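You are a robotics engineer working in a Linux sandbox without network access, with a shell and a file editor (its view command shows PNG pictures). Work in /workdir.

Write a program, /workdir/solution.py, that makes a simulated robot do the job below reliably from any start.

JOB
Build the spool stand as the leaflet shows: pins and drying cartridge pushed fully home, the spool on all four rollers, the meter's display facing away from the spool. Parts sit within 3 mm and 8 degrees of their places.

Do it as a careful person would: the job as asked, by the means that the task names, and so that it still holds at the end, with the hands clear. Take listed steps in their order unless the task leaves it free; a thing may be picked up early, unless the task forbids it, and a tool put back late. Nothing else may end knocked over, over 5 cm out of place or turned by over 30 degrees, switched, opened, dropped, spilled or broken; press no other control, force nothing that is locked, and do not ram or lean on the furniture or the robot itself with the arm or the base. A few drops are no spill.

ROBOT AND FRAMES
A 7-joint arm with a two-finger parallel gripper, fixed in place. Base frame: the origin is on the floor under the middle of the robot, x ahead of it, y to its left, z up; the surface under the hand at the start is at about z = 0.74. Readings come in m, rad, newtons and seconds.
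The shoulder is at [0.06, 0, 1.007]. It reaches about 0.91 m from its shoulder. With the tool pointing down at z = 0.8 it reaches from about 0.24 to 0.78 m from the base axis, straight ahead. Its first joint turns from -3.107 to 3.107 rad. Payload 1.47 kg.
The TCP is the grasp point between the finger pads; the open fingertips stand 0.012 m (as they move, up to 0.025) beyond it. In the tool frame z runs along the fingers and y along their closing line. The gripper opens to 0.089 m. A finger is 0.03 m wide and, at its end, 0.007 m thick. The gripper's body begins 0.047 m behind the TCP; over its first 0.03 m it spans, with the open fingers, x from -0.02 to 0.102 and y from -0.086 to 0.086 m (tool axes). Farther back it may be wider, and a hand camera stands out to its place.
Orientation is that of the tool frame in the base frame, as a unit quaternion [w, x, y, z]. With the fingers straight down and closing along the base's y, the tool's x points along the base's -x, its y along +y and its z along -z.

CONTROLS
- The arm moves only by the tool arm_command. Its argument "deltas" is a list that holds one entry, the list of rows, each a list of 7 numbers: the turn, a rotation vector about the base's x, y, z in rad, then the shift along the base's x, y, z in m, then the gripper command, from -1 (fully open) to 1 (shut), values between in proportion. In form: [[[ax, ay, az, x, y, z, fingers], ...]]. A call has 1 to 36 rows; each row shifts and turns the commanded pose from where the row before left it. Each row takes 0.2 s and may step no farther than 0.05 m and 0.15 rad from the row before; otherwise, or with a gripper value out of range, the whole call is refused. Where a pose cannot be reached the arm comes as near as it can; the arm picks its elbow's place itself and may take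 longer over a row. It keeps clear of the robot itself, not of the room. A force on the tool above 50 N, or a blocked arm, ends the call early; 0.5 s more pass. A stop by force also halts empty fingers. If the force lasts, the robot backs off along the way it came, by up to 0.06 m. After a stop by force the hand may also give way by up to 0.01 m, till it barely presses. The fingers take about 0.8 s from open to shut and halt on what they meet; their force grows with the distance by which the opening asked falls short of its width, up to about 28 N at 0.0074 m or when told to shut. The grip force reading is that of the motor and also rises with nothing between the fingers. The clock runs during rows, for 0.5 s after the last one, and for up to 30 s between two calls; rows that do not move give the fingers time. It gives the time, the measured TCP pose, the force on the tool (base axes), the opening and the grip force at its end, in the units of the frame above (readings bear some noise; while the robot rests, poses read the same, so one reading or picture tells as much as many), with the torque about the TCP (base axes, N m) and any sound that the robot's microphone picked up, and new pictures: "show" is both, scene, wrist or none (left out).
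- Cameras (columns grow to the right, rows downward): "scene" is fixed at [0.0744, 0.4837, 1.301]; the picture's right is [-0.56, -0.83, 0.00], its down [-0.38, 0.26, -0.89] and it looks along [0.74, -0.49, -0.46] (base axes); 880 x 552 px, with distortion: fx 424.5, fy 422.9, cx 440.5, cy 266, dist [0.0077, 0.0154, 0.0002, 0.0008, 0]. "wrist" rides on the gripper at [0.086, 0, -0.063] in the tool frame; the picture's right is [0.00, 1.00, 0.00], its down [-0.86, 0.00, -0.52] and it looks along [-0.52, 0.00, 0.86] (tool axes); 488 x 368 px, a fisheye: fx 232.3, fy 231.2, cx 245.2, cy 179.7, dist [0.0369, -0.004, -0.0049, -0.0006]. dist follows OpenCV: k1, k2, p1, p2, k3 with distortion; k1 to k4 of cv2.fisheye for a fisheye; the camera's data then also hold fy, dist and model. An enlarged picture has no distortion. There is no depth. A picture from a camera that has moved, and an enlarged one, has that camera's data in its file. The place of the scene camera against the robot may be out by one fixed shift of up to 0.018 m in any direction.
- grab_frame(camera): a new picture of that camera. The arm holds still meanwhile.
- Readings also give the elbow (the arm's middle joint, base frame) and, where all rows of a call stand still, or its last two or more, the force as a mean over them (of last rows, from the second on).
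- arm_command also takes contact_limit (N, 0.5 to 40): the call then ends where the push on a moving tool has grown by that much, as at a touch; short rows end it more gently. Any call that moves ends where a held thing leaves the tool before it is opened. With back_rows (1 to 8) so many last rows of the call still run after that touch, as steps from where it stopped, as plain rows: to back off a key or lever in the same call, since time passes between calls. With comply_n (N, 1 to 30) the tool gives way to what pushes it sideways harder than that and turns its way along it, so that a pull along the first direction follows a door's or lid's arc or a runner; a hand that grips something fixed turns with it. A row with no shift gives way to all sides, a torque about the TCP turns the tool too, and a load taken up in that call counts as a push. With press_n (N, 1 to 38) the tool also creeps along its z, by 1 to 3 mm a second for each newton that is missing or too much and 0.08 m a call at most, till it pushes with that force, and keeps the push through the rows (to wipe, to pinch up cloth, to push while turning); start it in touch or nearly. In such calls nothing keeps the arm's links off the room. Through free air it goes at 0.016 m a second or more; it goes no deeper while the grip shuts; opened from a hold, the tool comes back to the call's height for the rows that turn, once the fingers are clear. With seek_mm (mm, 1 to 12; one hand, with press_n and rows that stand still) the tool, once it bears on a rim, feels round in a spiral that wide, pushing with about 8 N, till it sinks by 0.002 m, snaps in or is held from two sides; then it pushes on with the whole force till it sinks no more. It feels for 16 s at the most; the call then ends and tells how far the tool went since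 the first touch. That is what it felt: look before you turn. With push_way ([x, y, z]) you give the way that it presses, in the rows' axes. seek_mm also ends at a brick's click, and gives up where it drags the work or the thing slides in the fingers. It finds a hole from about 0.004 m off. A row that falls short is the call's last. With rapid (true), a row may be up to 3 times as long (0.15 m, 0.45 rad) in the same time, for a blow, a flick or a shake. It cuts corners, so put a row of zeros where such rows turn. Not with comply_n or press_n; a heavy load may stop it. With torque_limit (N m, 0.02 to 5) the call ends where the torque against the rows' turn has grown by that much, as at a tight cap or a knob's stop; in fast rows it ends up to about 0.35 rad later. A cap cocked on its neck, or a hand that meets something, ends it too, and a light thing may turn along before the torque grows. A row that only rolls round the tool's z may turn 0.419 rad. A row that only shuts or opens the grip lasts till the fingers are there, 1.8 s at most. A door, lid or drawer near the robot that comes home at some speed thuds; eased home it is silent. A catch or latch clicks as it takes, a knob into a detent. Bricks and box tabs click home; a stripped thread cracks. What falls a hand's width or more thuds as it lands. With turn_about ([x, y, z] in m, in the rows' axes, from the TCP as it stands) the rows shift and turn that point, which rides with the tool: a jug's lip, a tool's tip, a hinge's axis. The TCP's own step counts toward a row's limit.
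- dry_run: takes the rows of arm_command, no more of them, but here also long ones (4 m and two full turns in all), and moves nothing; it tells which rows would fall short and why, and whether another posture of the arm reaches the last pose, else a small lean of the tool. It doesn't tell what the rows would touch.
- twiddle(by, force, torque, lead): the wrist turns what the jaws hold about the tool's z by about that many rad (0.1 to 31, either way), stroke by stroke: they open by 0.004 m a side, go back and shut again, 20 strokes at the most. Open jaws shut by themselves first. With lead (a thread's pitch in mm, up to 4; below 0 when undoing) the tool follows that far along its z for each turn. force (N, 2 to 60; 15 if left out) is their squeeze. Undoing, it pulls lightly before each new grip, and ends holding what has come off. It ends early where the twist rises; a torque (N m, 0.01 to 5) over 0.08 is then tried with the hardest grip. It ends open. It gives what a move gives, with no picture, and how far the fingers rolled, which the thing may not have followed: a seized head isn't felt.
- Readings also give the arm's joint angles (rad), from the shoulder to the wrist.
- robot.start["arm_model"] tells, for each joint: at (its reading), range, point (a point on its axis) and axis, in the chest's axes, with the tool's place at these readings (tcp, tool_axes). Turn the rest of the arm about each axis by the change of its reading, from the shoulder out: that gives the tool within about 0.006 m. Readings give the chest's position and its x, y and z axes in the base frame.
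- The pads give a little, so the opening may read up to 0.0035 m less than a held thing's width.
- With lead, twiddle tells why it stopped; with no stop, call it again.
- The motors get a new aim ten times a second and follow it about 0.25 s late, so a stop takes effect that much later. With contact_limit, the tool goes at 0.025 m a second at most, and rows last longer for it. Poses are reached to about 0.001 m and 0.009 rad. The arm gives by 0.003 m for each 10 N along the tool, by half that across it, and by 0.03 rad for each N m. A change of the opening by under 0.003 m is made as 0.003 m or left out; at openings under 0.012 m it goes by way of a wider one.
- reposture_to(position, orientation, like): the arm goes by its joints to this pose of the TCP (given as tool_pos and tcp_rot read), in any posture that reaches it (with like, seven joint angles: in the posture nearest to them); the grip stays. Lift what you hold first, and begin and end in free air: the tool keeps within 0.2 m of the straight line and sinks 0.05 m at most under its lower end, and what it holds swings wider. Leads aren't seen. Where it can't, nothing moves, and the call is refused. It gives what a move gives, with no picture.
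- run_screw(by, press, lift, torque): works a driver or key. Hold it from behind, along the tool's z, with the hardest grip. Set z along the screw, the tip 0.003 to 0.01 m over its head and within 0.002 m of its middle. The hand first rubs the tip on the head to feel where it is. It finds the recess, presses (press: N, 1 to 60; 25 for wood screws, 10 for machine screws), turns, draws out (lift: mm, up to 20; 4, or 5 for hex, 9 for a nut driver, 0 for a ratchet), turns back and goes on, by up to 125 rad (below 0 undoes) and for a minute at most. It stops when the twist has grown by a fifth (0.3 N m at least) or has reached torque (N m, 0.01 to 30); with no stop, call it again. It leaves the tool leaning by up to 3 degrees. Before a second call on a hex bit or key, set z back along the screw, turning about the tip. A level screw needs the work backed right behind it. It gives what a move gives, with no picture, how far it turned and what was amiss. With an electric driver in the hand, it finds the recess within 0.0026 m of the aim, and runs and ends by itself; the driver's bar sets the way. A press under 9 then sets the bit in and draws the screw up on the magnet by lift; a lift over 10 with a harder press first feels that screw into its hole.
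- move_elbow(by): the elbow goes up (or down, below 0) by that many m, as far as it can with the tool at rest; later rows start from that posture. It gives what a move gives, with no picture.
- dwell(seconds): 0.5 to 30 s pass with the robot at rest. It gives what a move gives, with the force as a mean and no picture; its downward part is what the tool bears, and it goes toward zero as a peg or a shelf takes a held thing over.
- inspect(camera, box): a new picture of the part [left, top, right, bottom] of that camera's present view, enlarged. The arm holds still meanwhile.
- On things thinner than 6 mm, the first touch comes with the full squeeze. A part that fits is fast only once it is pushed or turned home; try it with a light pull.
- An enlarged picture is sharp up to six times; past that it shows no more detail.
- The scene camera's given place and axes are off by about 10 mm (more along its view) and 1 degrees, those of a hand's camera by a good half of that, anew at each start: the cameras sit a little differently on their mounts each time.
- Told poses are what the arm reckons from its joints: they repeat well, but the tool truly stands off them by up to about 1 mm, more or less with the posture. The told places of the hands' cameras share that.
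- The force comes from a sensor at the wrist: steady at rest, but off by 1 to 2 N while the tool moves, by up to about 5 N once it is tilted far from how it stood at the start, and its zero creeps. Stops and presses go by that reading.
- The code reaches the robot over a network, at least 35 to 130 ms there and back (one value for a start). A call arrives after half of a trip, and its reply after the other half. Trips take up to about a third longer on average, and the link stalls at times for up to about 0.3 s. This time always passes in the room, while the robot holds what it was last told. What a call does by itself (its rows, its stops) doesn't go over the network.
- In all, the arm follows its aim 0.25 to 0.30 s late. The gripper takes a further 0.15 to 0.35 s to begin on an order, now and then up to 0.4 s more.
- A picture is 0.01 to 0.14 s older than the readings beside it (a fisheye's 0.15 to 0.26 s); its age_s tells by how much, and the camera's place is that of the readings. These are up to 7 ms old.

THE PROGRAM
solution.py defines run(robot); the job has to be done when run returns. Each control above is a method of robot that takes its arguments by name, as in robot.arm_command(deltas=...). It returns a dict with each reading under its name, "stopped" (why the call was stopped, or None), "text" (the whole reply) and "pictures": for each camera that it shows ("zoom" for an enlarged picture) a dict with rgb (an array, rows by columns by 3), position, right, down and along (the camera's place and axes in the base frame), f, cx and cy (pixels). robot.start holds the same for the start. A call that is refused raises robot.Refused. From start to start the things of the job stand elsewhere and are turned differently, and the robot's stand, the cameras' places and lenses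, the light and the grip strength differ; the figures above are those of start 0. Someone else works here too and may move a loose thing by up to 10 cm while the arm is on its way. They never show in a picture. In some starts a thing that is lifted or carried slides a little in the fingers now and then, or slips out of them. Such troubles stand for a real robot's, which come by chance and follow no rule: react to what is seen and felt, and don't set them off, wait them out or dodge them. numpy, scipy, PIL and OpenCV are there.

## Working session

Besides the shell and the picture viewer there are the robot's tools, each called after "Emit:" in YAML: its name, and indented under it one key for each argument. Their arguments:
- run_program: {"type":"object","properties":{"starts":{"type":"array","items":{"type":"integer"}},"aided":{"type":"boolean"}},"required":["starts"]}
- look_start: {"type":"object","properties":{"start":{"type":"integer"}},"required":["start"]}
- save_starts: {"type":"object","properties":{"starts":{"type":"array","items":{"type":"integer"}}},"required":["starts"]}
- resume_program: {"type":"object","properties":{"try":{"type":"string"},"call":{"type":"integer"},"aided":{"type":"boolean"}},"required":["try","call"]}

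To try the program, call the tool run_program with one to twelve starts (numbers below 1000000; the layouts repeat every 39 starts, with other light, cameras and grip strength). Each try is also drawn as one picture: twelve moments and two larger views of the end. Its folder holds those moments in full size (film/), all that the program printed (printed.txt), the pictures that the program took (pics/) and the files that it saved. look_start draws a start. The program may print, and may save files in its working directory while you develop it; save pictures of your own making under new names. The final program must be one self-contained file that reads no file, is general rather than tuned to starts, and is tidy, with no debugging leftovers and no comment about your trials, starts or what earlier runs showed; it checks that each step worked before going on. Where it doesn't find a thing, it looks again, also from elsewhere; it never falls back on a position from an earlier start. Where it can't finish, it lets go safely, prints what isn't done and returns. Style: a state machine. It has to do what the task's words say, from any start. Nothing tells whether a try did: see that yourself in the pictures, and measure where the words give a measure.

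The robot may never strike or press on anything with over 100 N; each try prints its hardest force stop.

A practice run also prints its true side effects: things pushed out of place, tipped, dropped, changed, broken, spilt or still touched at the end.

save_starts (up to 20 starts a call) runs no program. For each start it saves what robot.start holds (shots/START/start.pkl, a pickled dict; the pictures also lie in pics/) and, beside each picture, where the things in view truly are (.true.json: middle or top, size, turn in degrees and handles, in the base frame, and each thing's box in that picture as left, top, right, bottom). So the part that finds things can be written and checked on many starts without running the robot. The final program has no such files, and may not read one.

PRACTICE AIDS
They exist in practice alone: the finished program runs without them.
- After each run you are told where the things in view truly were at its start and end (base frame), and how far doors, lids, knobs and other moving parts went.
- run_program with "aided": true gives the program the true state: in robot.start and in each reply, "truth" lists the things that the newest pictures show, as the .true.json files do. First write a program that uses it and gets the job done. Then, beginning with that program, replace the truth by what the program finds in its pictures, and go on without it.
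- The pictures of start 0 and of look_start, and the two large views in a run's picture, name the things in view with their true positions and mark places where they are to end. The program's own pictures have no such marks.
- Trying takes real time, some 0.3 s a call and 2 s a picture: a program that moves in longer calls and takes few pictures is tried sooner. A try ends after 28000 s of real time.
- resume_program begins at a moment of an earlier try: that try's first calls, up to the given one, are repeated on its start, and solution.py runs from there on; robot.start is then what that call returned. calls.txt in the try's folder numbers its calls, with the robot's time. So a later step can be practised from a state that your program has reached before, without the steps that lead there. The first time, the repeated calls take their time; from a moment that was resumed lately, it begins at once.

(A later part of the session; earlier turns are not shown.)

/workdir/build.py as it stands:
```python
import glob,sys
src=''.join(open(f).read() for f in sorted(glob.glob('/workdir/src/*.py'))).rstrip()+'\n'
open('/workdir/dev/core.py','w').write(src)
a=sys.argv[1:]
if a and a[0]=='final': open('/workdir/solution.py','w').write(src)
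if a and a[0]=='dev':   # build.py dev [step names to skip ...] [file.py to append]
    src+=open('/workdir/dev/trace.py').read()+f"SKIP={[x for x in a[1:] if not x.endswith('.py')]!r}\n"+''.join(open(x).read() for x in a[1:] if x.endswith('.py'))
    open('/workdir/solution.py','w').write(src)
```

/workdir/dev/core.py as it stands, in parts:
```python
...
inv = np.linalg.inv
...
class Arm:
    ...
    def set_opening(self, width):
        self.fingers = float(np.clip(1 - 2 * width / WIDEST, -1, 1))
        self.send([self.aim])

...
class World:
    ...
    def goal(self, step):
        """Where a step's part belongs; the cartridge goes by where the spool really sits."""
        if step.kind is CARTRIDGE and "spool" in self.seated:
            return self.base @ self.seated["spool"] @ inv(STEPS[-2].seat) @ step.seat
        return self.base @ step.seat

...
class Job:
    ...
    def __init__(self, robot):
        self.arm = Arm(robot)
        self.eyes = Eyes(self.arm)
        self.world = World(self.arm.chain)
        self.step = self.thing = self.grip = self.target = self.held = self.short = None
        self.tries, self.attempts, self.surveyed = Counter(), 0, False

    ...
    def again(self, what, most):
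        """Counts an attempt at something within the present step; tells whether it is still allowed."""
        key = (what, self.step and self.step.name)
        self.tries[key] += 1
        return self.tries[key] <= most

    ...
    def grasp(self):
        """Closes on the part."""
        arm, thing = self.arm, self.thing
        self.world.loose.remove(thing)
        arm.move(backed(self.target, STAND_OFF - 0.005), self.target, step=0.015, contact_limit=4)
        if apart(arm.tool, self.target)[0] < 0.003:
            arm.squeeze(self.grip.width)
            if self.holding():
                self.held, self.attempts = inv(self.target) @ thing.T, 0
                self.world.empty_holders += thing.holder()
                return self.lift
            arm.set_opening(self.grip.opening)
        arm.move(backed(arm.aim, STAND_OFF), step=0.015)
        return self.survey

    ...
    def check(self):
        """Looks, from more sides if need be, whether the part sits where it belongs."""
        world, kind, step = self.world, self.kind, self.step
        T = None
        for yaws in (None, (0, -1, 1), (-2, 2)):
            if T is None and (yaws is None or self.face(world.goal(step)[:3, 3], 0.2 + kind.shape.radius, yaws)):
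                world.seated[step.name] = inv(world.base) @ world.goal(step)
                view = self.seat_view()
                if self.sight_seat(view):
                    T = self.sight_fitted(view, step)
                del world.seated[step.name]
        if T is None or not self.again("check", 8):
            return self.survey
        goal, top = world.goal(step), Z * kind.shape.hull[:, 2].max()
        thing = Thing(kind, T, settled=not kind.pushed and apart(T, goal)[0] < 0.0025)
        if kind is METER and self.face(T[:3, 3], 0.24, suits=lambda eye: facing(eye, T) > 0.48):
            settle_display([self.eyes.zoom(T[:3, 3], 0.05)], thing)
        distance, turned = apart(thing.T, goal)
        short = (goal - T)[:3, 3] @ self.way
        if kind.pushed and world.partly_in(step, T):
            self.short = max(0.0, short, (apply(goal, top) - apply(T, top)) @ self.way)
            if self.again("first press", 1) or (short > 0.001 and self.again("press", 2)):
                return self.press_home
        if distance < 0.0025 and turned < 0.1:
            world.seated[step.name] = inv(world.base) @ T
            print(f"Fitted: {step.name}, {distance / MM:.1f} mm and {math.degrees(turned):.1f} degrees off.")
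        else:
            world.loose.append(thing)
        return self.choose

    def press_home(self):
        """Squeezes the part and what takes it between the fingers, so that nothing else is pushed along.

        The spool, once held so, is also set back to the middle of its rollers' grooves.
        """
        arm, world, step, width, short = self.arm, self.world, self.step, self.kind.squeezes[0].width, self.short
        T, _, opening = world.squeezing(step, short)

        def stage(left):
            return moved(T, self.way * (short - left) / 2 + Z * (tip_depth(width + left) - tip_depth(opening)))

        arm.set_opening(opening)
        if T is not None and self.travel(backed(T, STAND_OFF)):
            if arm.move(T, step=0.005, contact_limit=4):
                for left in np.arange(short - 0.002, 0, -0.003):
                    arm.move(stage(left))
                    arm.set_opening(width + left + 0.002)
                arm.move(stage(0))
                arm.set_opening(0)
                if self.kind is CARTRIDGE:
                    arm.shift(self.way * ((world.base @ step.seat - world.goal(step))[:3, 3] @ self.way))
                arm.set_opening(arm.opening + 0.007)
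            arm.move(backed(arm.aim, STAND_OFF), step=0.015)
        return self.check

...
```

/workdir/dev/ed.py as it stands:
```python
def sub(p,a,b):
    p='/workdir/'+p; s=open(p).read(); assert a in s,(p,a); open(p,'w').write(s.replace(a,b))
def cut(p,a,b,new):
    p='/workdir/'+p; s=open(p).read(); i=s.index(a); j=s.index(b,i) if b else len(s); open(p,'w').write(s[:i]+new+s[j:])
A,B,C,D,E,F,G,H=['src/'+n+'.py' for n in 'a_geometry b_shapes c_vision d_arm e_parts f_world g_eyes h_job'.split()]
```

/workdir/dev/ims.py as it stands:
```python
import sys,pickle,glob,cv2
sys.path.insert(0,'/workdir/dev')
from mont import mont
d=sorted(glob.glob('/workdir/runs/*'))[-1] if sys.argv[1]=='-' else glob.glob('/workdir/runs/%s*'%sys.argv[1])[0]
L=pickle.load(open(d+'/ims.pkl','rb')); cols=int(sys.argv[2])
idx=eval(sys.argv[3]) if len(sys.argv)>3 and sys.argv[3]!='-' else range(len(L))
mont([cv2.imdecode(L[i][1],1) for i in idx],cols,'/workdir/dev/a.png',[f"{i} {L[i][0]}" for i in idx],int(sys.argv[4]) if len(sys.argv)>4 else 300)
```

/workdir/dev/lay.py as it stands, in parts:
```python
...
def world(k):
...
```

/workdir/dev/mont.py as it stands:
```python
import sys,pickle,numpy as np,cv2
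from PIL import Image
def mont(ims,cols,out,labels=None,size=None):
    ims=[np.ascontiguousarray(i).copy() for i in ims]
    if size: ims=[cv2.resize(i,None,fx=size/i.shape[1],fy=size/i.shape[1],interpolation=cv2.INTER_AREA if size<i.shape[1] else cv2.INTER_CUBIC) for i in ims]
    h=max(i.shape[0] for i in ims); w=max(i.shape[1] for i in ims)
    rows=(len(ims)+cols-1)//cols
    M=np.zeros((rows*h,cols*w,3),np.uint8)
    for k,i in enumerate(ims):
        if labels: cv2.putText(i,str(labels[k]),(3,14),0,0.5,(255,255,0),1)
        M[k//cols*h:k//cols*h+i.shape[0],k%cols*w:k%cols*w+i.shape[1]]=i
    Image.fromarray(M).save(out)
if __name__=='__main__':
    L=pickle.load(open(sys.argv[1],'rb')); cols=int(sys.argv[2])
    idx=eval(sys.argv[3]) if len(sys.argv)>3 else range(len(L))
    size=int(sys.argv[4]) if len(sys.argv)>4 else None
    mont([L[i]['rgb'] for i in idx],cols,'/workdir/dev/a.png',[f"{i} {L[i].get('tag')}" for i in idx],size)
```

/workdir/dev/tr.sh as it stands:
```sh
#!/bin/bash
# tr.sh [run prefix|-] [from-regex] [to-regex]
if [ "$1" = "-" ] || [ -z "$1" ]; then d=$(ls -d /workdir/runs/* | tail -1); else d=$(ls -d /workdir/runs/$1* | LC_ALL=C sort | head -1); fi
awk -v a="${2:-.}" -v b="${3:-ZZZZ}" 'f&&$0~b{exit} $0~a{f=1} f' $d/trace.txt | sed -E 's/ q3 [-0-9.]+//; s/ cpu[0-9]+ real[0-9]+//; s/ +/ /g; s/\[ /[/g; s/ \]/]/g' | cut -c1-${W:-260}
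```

```bash
cd /workdir && python3 dev/ims.py 049_start423 4 "[228,231,234,238]" 450; for r in 047 048 049; do grep -h -A40 "^== press_home cartridge" runs/$r*/trace.txt | grep -E "w[0-9.]+/2[0-9]" | sed -E 's/.*F \[(.*)\] (w[0-9.]+).*/\2/' | tr '\n' ' '; done; echo; grep -h -A14 "^== press_home pin" runs/049*/trace.txt | grep -E "w3[0-9.]+/2[0-9]" | sed -E 's/.*F \[(.*)\] (w[0-9.]+).*/\2/' | sort | uniq -c | tr '\n' ' '
```

```text
w43.9 w46.9 w46.8 w46.7 w46.8 w46.8 w46.8 w46.9 w45.9 w46.7 w46.7 w46.8 w46.8 w46.8 w46.7 w46.7 w46.8 w46.8 w46.8 w46.7 w46.7 w46.7 w46.8 w46.8 w46.7 w46.7 w46.8 w46.8 w46.8 w46.8 w46.8 w46.8 w43.9 w43.9 w46.7 w46.7 w46.7 w46.7 w46.8 w46.8 w46.6 w46.6 w46.8 w46.8 w46.9 w46.9 
      1 w36.1      11 w36.3      21 w36.4       8 w36.5       5 w36.7       2 w36.8 
```

View /workdir/dev/a.png

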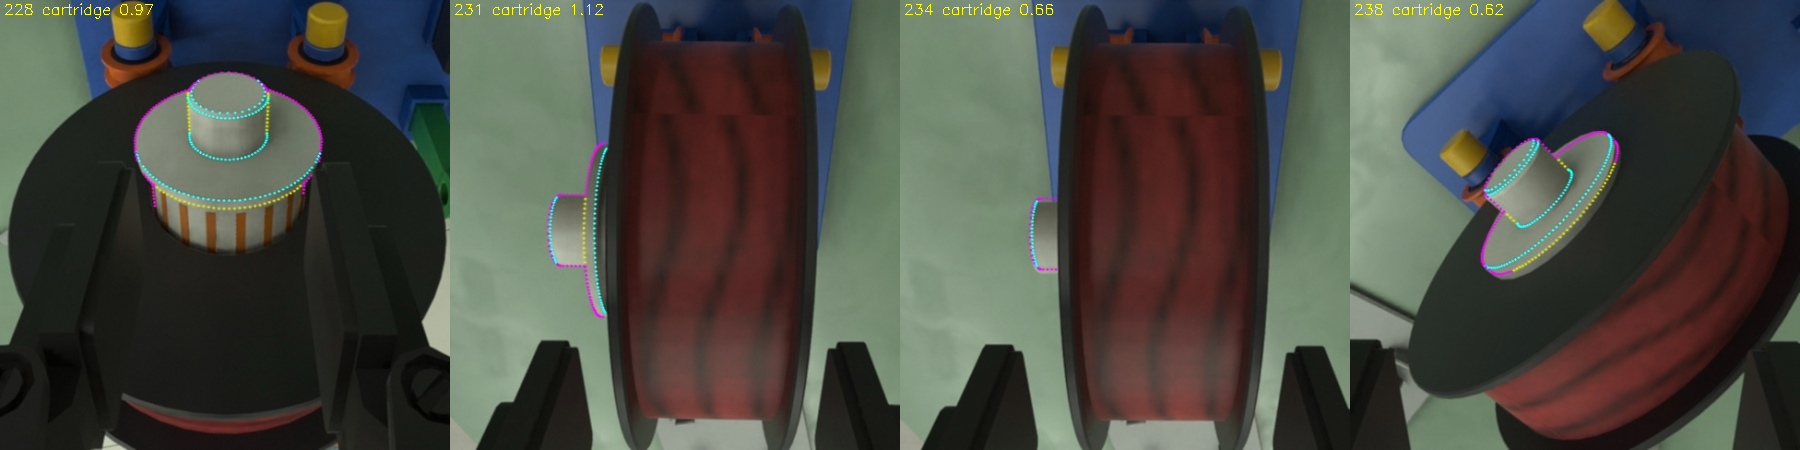

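```bash
cd /workdir && cat > dev/e1.py <<'EOF'
from ed import *
sub(H,"self.step = self.thing = self.grip = self.target = self.held = self.short = None","self.step = self.thing = self.grip = self.target = self.held = self.short = self.felt_home = None")
sub(H,'''                self.held, self.attempts = inv(self.target) @ thing.T, 0
''','''                self.held, self.attempts, self.felt_home = inv(self.target) @ thing.T, 0, None
''')
sub(H,'''        """Looks, from more sides if need be, whether the part sits where it belongs."""''',
'''        """Looks, from more sides if need be, whether the part sits where it belongs.

        A pushed part must also have been squeezed; the width at which the fingers stopped tells whether it is home.
        """''')
sub(H,'''        if T is None or not self.again("check", 8):
''','''        if T is None and self.felt_home is step:
            T = world.goal(step)
        if T is None or not self.again("check", 8):
''')
sub(H,'''            if self.again("first press", 1) or (short > 0.001 and self.again("press", 2)):''',
'''            if (self.felt_home is not step or short > 0.001) and self.again("press", 3):''')
sub(H,'''                arm.set_opening(0)
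''','''                arm.set_opening(0)
                self.felt_home = step if width - 0.0011 < arm.opening < width + 0.0003 else None
''')
EOF
PYTHONPATH=dev python3 dev/e1.py && python3 build.py && cat dev/x_slip.py; W=165 dev/tr.sh 049_start423 "== lower_in guide" "== release guide" | grep -v "sight_base" | cut -c1-140 | head -50
```

```text
# practice harness: lets go of chosen parts somewhere on their first carry, to exercise the recovery
_RNG=np.random.default_rng(); _TODO=None; _ARMED=[None]
_PICK=lambda: {*(f"{k} {n}" for k in('roller','pin') for n in _RNG.choice([1,2,3,4],2,replace=False)),_RNG.choice(['guide','meter']),_RNG.choice(['spool','cartridge'])}
_travel,_move,_give=Job.travel,Arm.move,Job.give_up
def _t(self,goal,low=False):
    global _TODO
    if _TODO is None: _TODO=_PICK()
    if low and self.step.name in _TODO:
        _TODO.discard(self.step.name); _ARMED[0]=self.step.name
    return _travel(self,goal,low)
def _m(self,*goals,**k):
    if not _ARMED[0] or len(goals)<8: return _move(self,*goals,**k)
    name,_ARMED[0]=_ARMED[0],None
    poses=[T for a,b in zip((self.aim,*goals),goals) for T in between(a,b,.04)]
    i=int(_RNG.integers(1,min(len(poses),36)-2)); path,rows=[self.aim],[]
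    for n,T in enumerate(poses[:min(i+3,36)]):
        s=np.round(change(path[-1],T),4); path.append(nudged(path[-1],s)); rows.append([*s[3:].tolist(),*s[:3].tolist(),max(-1,self.fingers-(.3 if n>=i else 0))])
    self.reading=self.robot.arm_command(deltas=[rows]); self.aim=self.tool; self.fingers=rows[-1][-1]
    _log('   HARNESS let go of',name,i,len(poses),self.tool[:3,3]); print('let go:',name,i,len(poses),np.round(self.tool[:3,3],3)); return False
def _g(self):
    if self.step is None or self.world.base is None: return _give(self)
    print('SKIPPED',self.step.name); _give(self); self.world.seated[self.step.name]=self.step.seat; self.tries.clear()
    if self.step.kind in (ROLLER,PIN): SKIP.extend(['spool','cartridge'])
    self.missing_parts=getattr(self,'missing_parts',0)+1
    return self.choose if self.missing_parts<3 and self.step.kind is not SPOOL else self.park
_g.__name__='give_up'
Job.travel,Arm.move,Job.give_up=_t,_m,_g
== lower_in guide c297 held [-4.2 -0.4 35.8] [180. 10.4 179.3]
 c298 t607 3 [475.1 572.5 838.2] e [-0.2 0.3 -0.5] 8 F [-0.3, 0.5, -0.5] w12.0/16 q7 0.7 
 c299 t608 12 [475.2 572.5 836.5] e [-0.1 0.3 0.] 8 F [-0.2, 0.5, 0.5] w12.0/17 q7 0.7 STOP
 c300 t610 11 [475.2 572.6 836.5] e [-0.1 0.4 0.] 7 F [-0.4, 0.3, 0.5] w12.0/16 q7 0.7 STOP
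 c301 t627 3 [476.2 571.7 834.7] e [0.9 -0.5 -1.8] 12 F [0.2, 2.3, 4.9] w12.0/16 q7 0.7 the tool went since the first touch: [0.0009, -0.001
 #164 sight_held guide [478. 573. 799.6] [-0.2 0.5 -158.2] d [-0.3 -0.2 0.9 -1.6 -2.7 -0.6] m1.02 s0.80 c0.43 seen0.84 = 1.01
 #165 sight_held guide [478.2 573.1 800.4] [-0. -0. -158.2] d [1.1 0.3 1.7 5.8 -28. -2.] m1.13 s0.89 c0.42 seen0.83 = 1.10
 #166 sight_held guide [463.1 567.2 805.6] [-0.4 -38. -158.1] d [4.9 1.9 1.5 -22.1 36.5 -2.6] m1.21 s1.00 c0.59 seen0.82 = 1.29
 c303 t631 3 [475. 568.8 843.5] e [0. 0. 0.] 0 F [-0.5, 0.5, -0.6] w12.0/16 q7 0.7 STOP
== carry guide c303 held [-4.2 -0.4 35.8] [180. 10.4 179.3]
 c304 t633 5 [476. 572.4 853.2] e [0.5 0.2 0.9] 3 F [-0.3, 0.5, -0.3] w12.0/17 q7 0.7 
 c305 t634 2 [476.1 572.5 849.] e [0.6 0.3 0.3] 3 F [-0.3, 0.4, -0.3] w12.0/16 q7 0.7 
== align guide c305 held [-4.2 -0.4 35.8] [180. 10.4 179.3]
 #167 sight_held guide [477.8 573.5 813.9] [0.1 0.2 -158.7] d [-0.3 -0.2 0.9 -0.6 -3.6 -0.3] m0.90 s0.76 c0.39 seen0.84 = 0.95
 #168 sight_held guide [475.5 572.8 814.9] [-0.2 -6.1 -158.6] d [-0.2 0. 1.9 -10.7 35.4 0.3] m1.06 s0.96 c0.42 seen0.82 = 1.17
== carry guide c306 held [-6.6 -0.5 33.5] [179.8 16.5 179.3]
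 c307 t636 4 [474.4 572.3 850.4] e [-0.3 0.4 0.1] 5 F [-0.6, 0.8, -0.7] w12.0/16 q7 0.8 
 c308 t637 2 [475.2 572.6 847.1] e [0.5 0.7 0.4] 4 F [-0.5, 0.7, -0.1] w12.0/16 q7 0.8 
== align guide c308 held [-6.6 -0.5 33.5] [179.8 16.5 179.3]
 #169 sight_held guide [478.1 574.2 813.] [0. 0.2 -158.7] d [-0. -0. -0.1 -0.5 0.6 -0.7] m1.01 s0.95 c0.66 seen0.82 = 1.28
 c311 t638 2 [476. 571.9 840.1] e [1. 0.2 0.3] 2 F [-0.4, 0.9, -0.3] w12.0/16 q7 0.8 
 #171 sight_held guide [478.9 573.5 805.9] [-0. 0.2 -158.7] d [-0. 0. -0.1 0.8 -0.6 0.2] m1.02 s0.95 c0.62 seen0.81 = 1.26
== lower_in guide c312 held [-6.7 -0.5 33.7] [179.8 16.5 179.3]
 c313 t640 3 [475.8 572. 837.4] e [0.8 0.2 0.5] 2 F [-0.3, 0.7, -0.2] w12.0/16 q7 0.8 
 c314 t642 12 [475.4 572.4 833.4] e [0.4 0.6 0.] 2 F [-0.6, 0.6, -0.2] w12.0/16 q7 0.8 STOP
 c315 t643 10 [475.2 572.5 833.3] e [0.2 0.7 0.] 2 F [-0.4, 0.5, 0.0] w12.0/16 q7 0.8 STOP
 c316 t646 3 [475.1 572.5 822.8] e [0.1 0.7 -10.5] 2 F [-0.2, 0.7, 0.6] w12.0/16 q7 0.8 STOP the tool went since the first touch: [0.0, -0.0
 #174 sight_held guide [478. 574.1 788.4] [0.4 0.1 -158.8] d [0.1 0. -0.2 -4.6 -1. -2.1] m0.92 s0.95 c0.51 seen0.70 = 1.20
```

```bash
cd /workdir && awk 'length>120' src/*.py | head; python3 build.py dev && wc -l solution.py && python3 -c "import ast;ast.parse(open('solution.py').read())"
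```

```text
2183 solution.py
```

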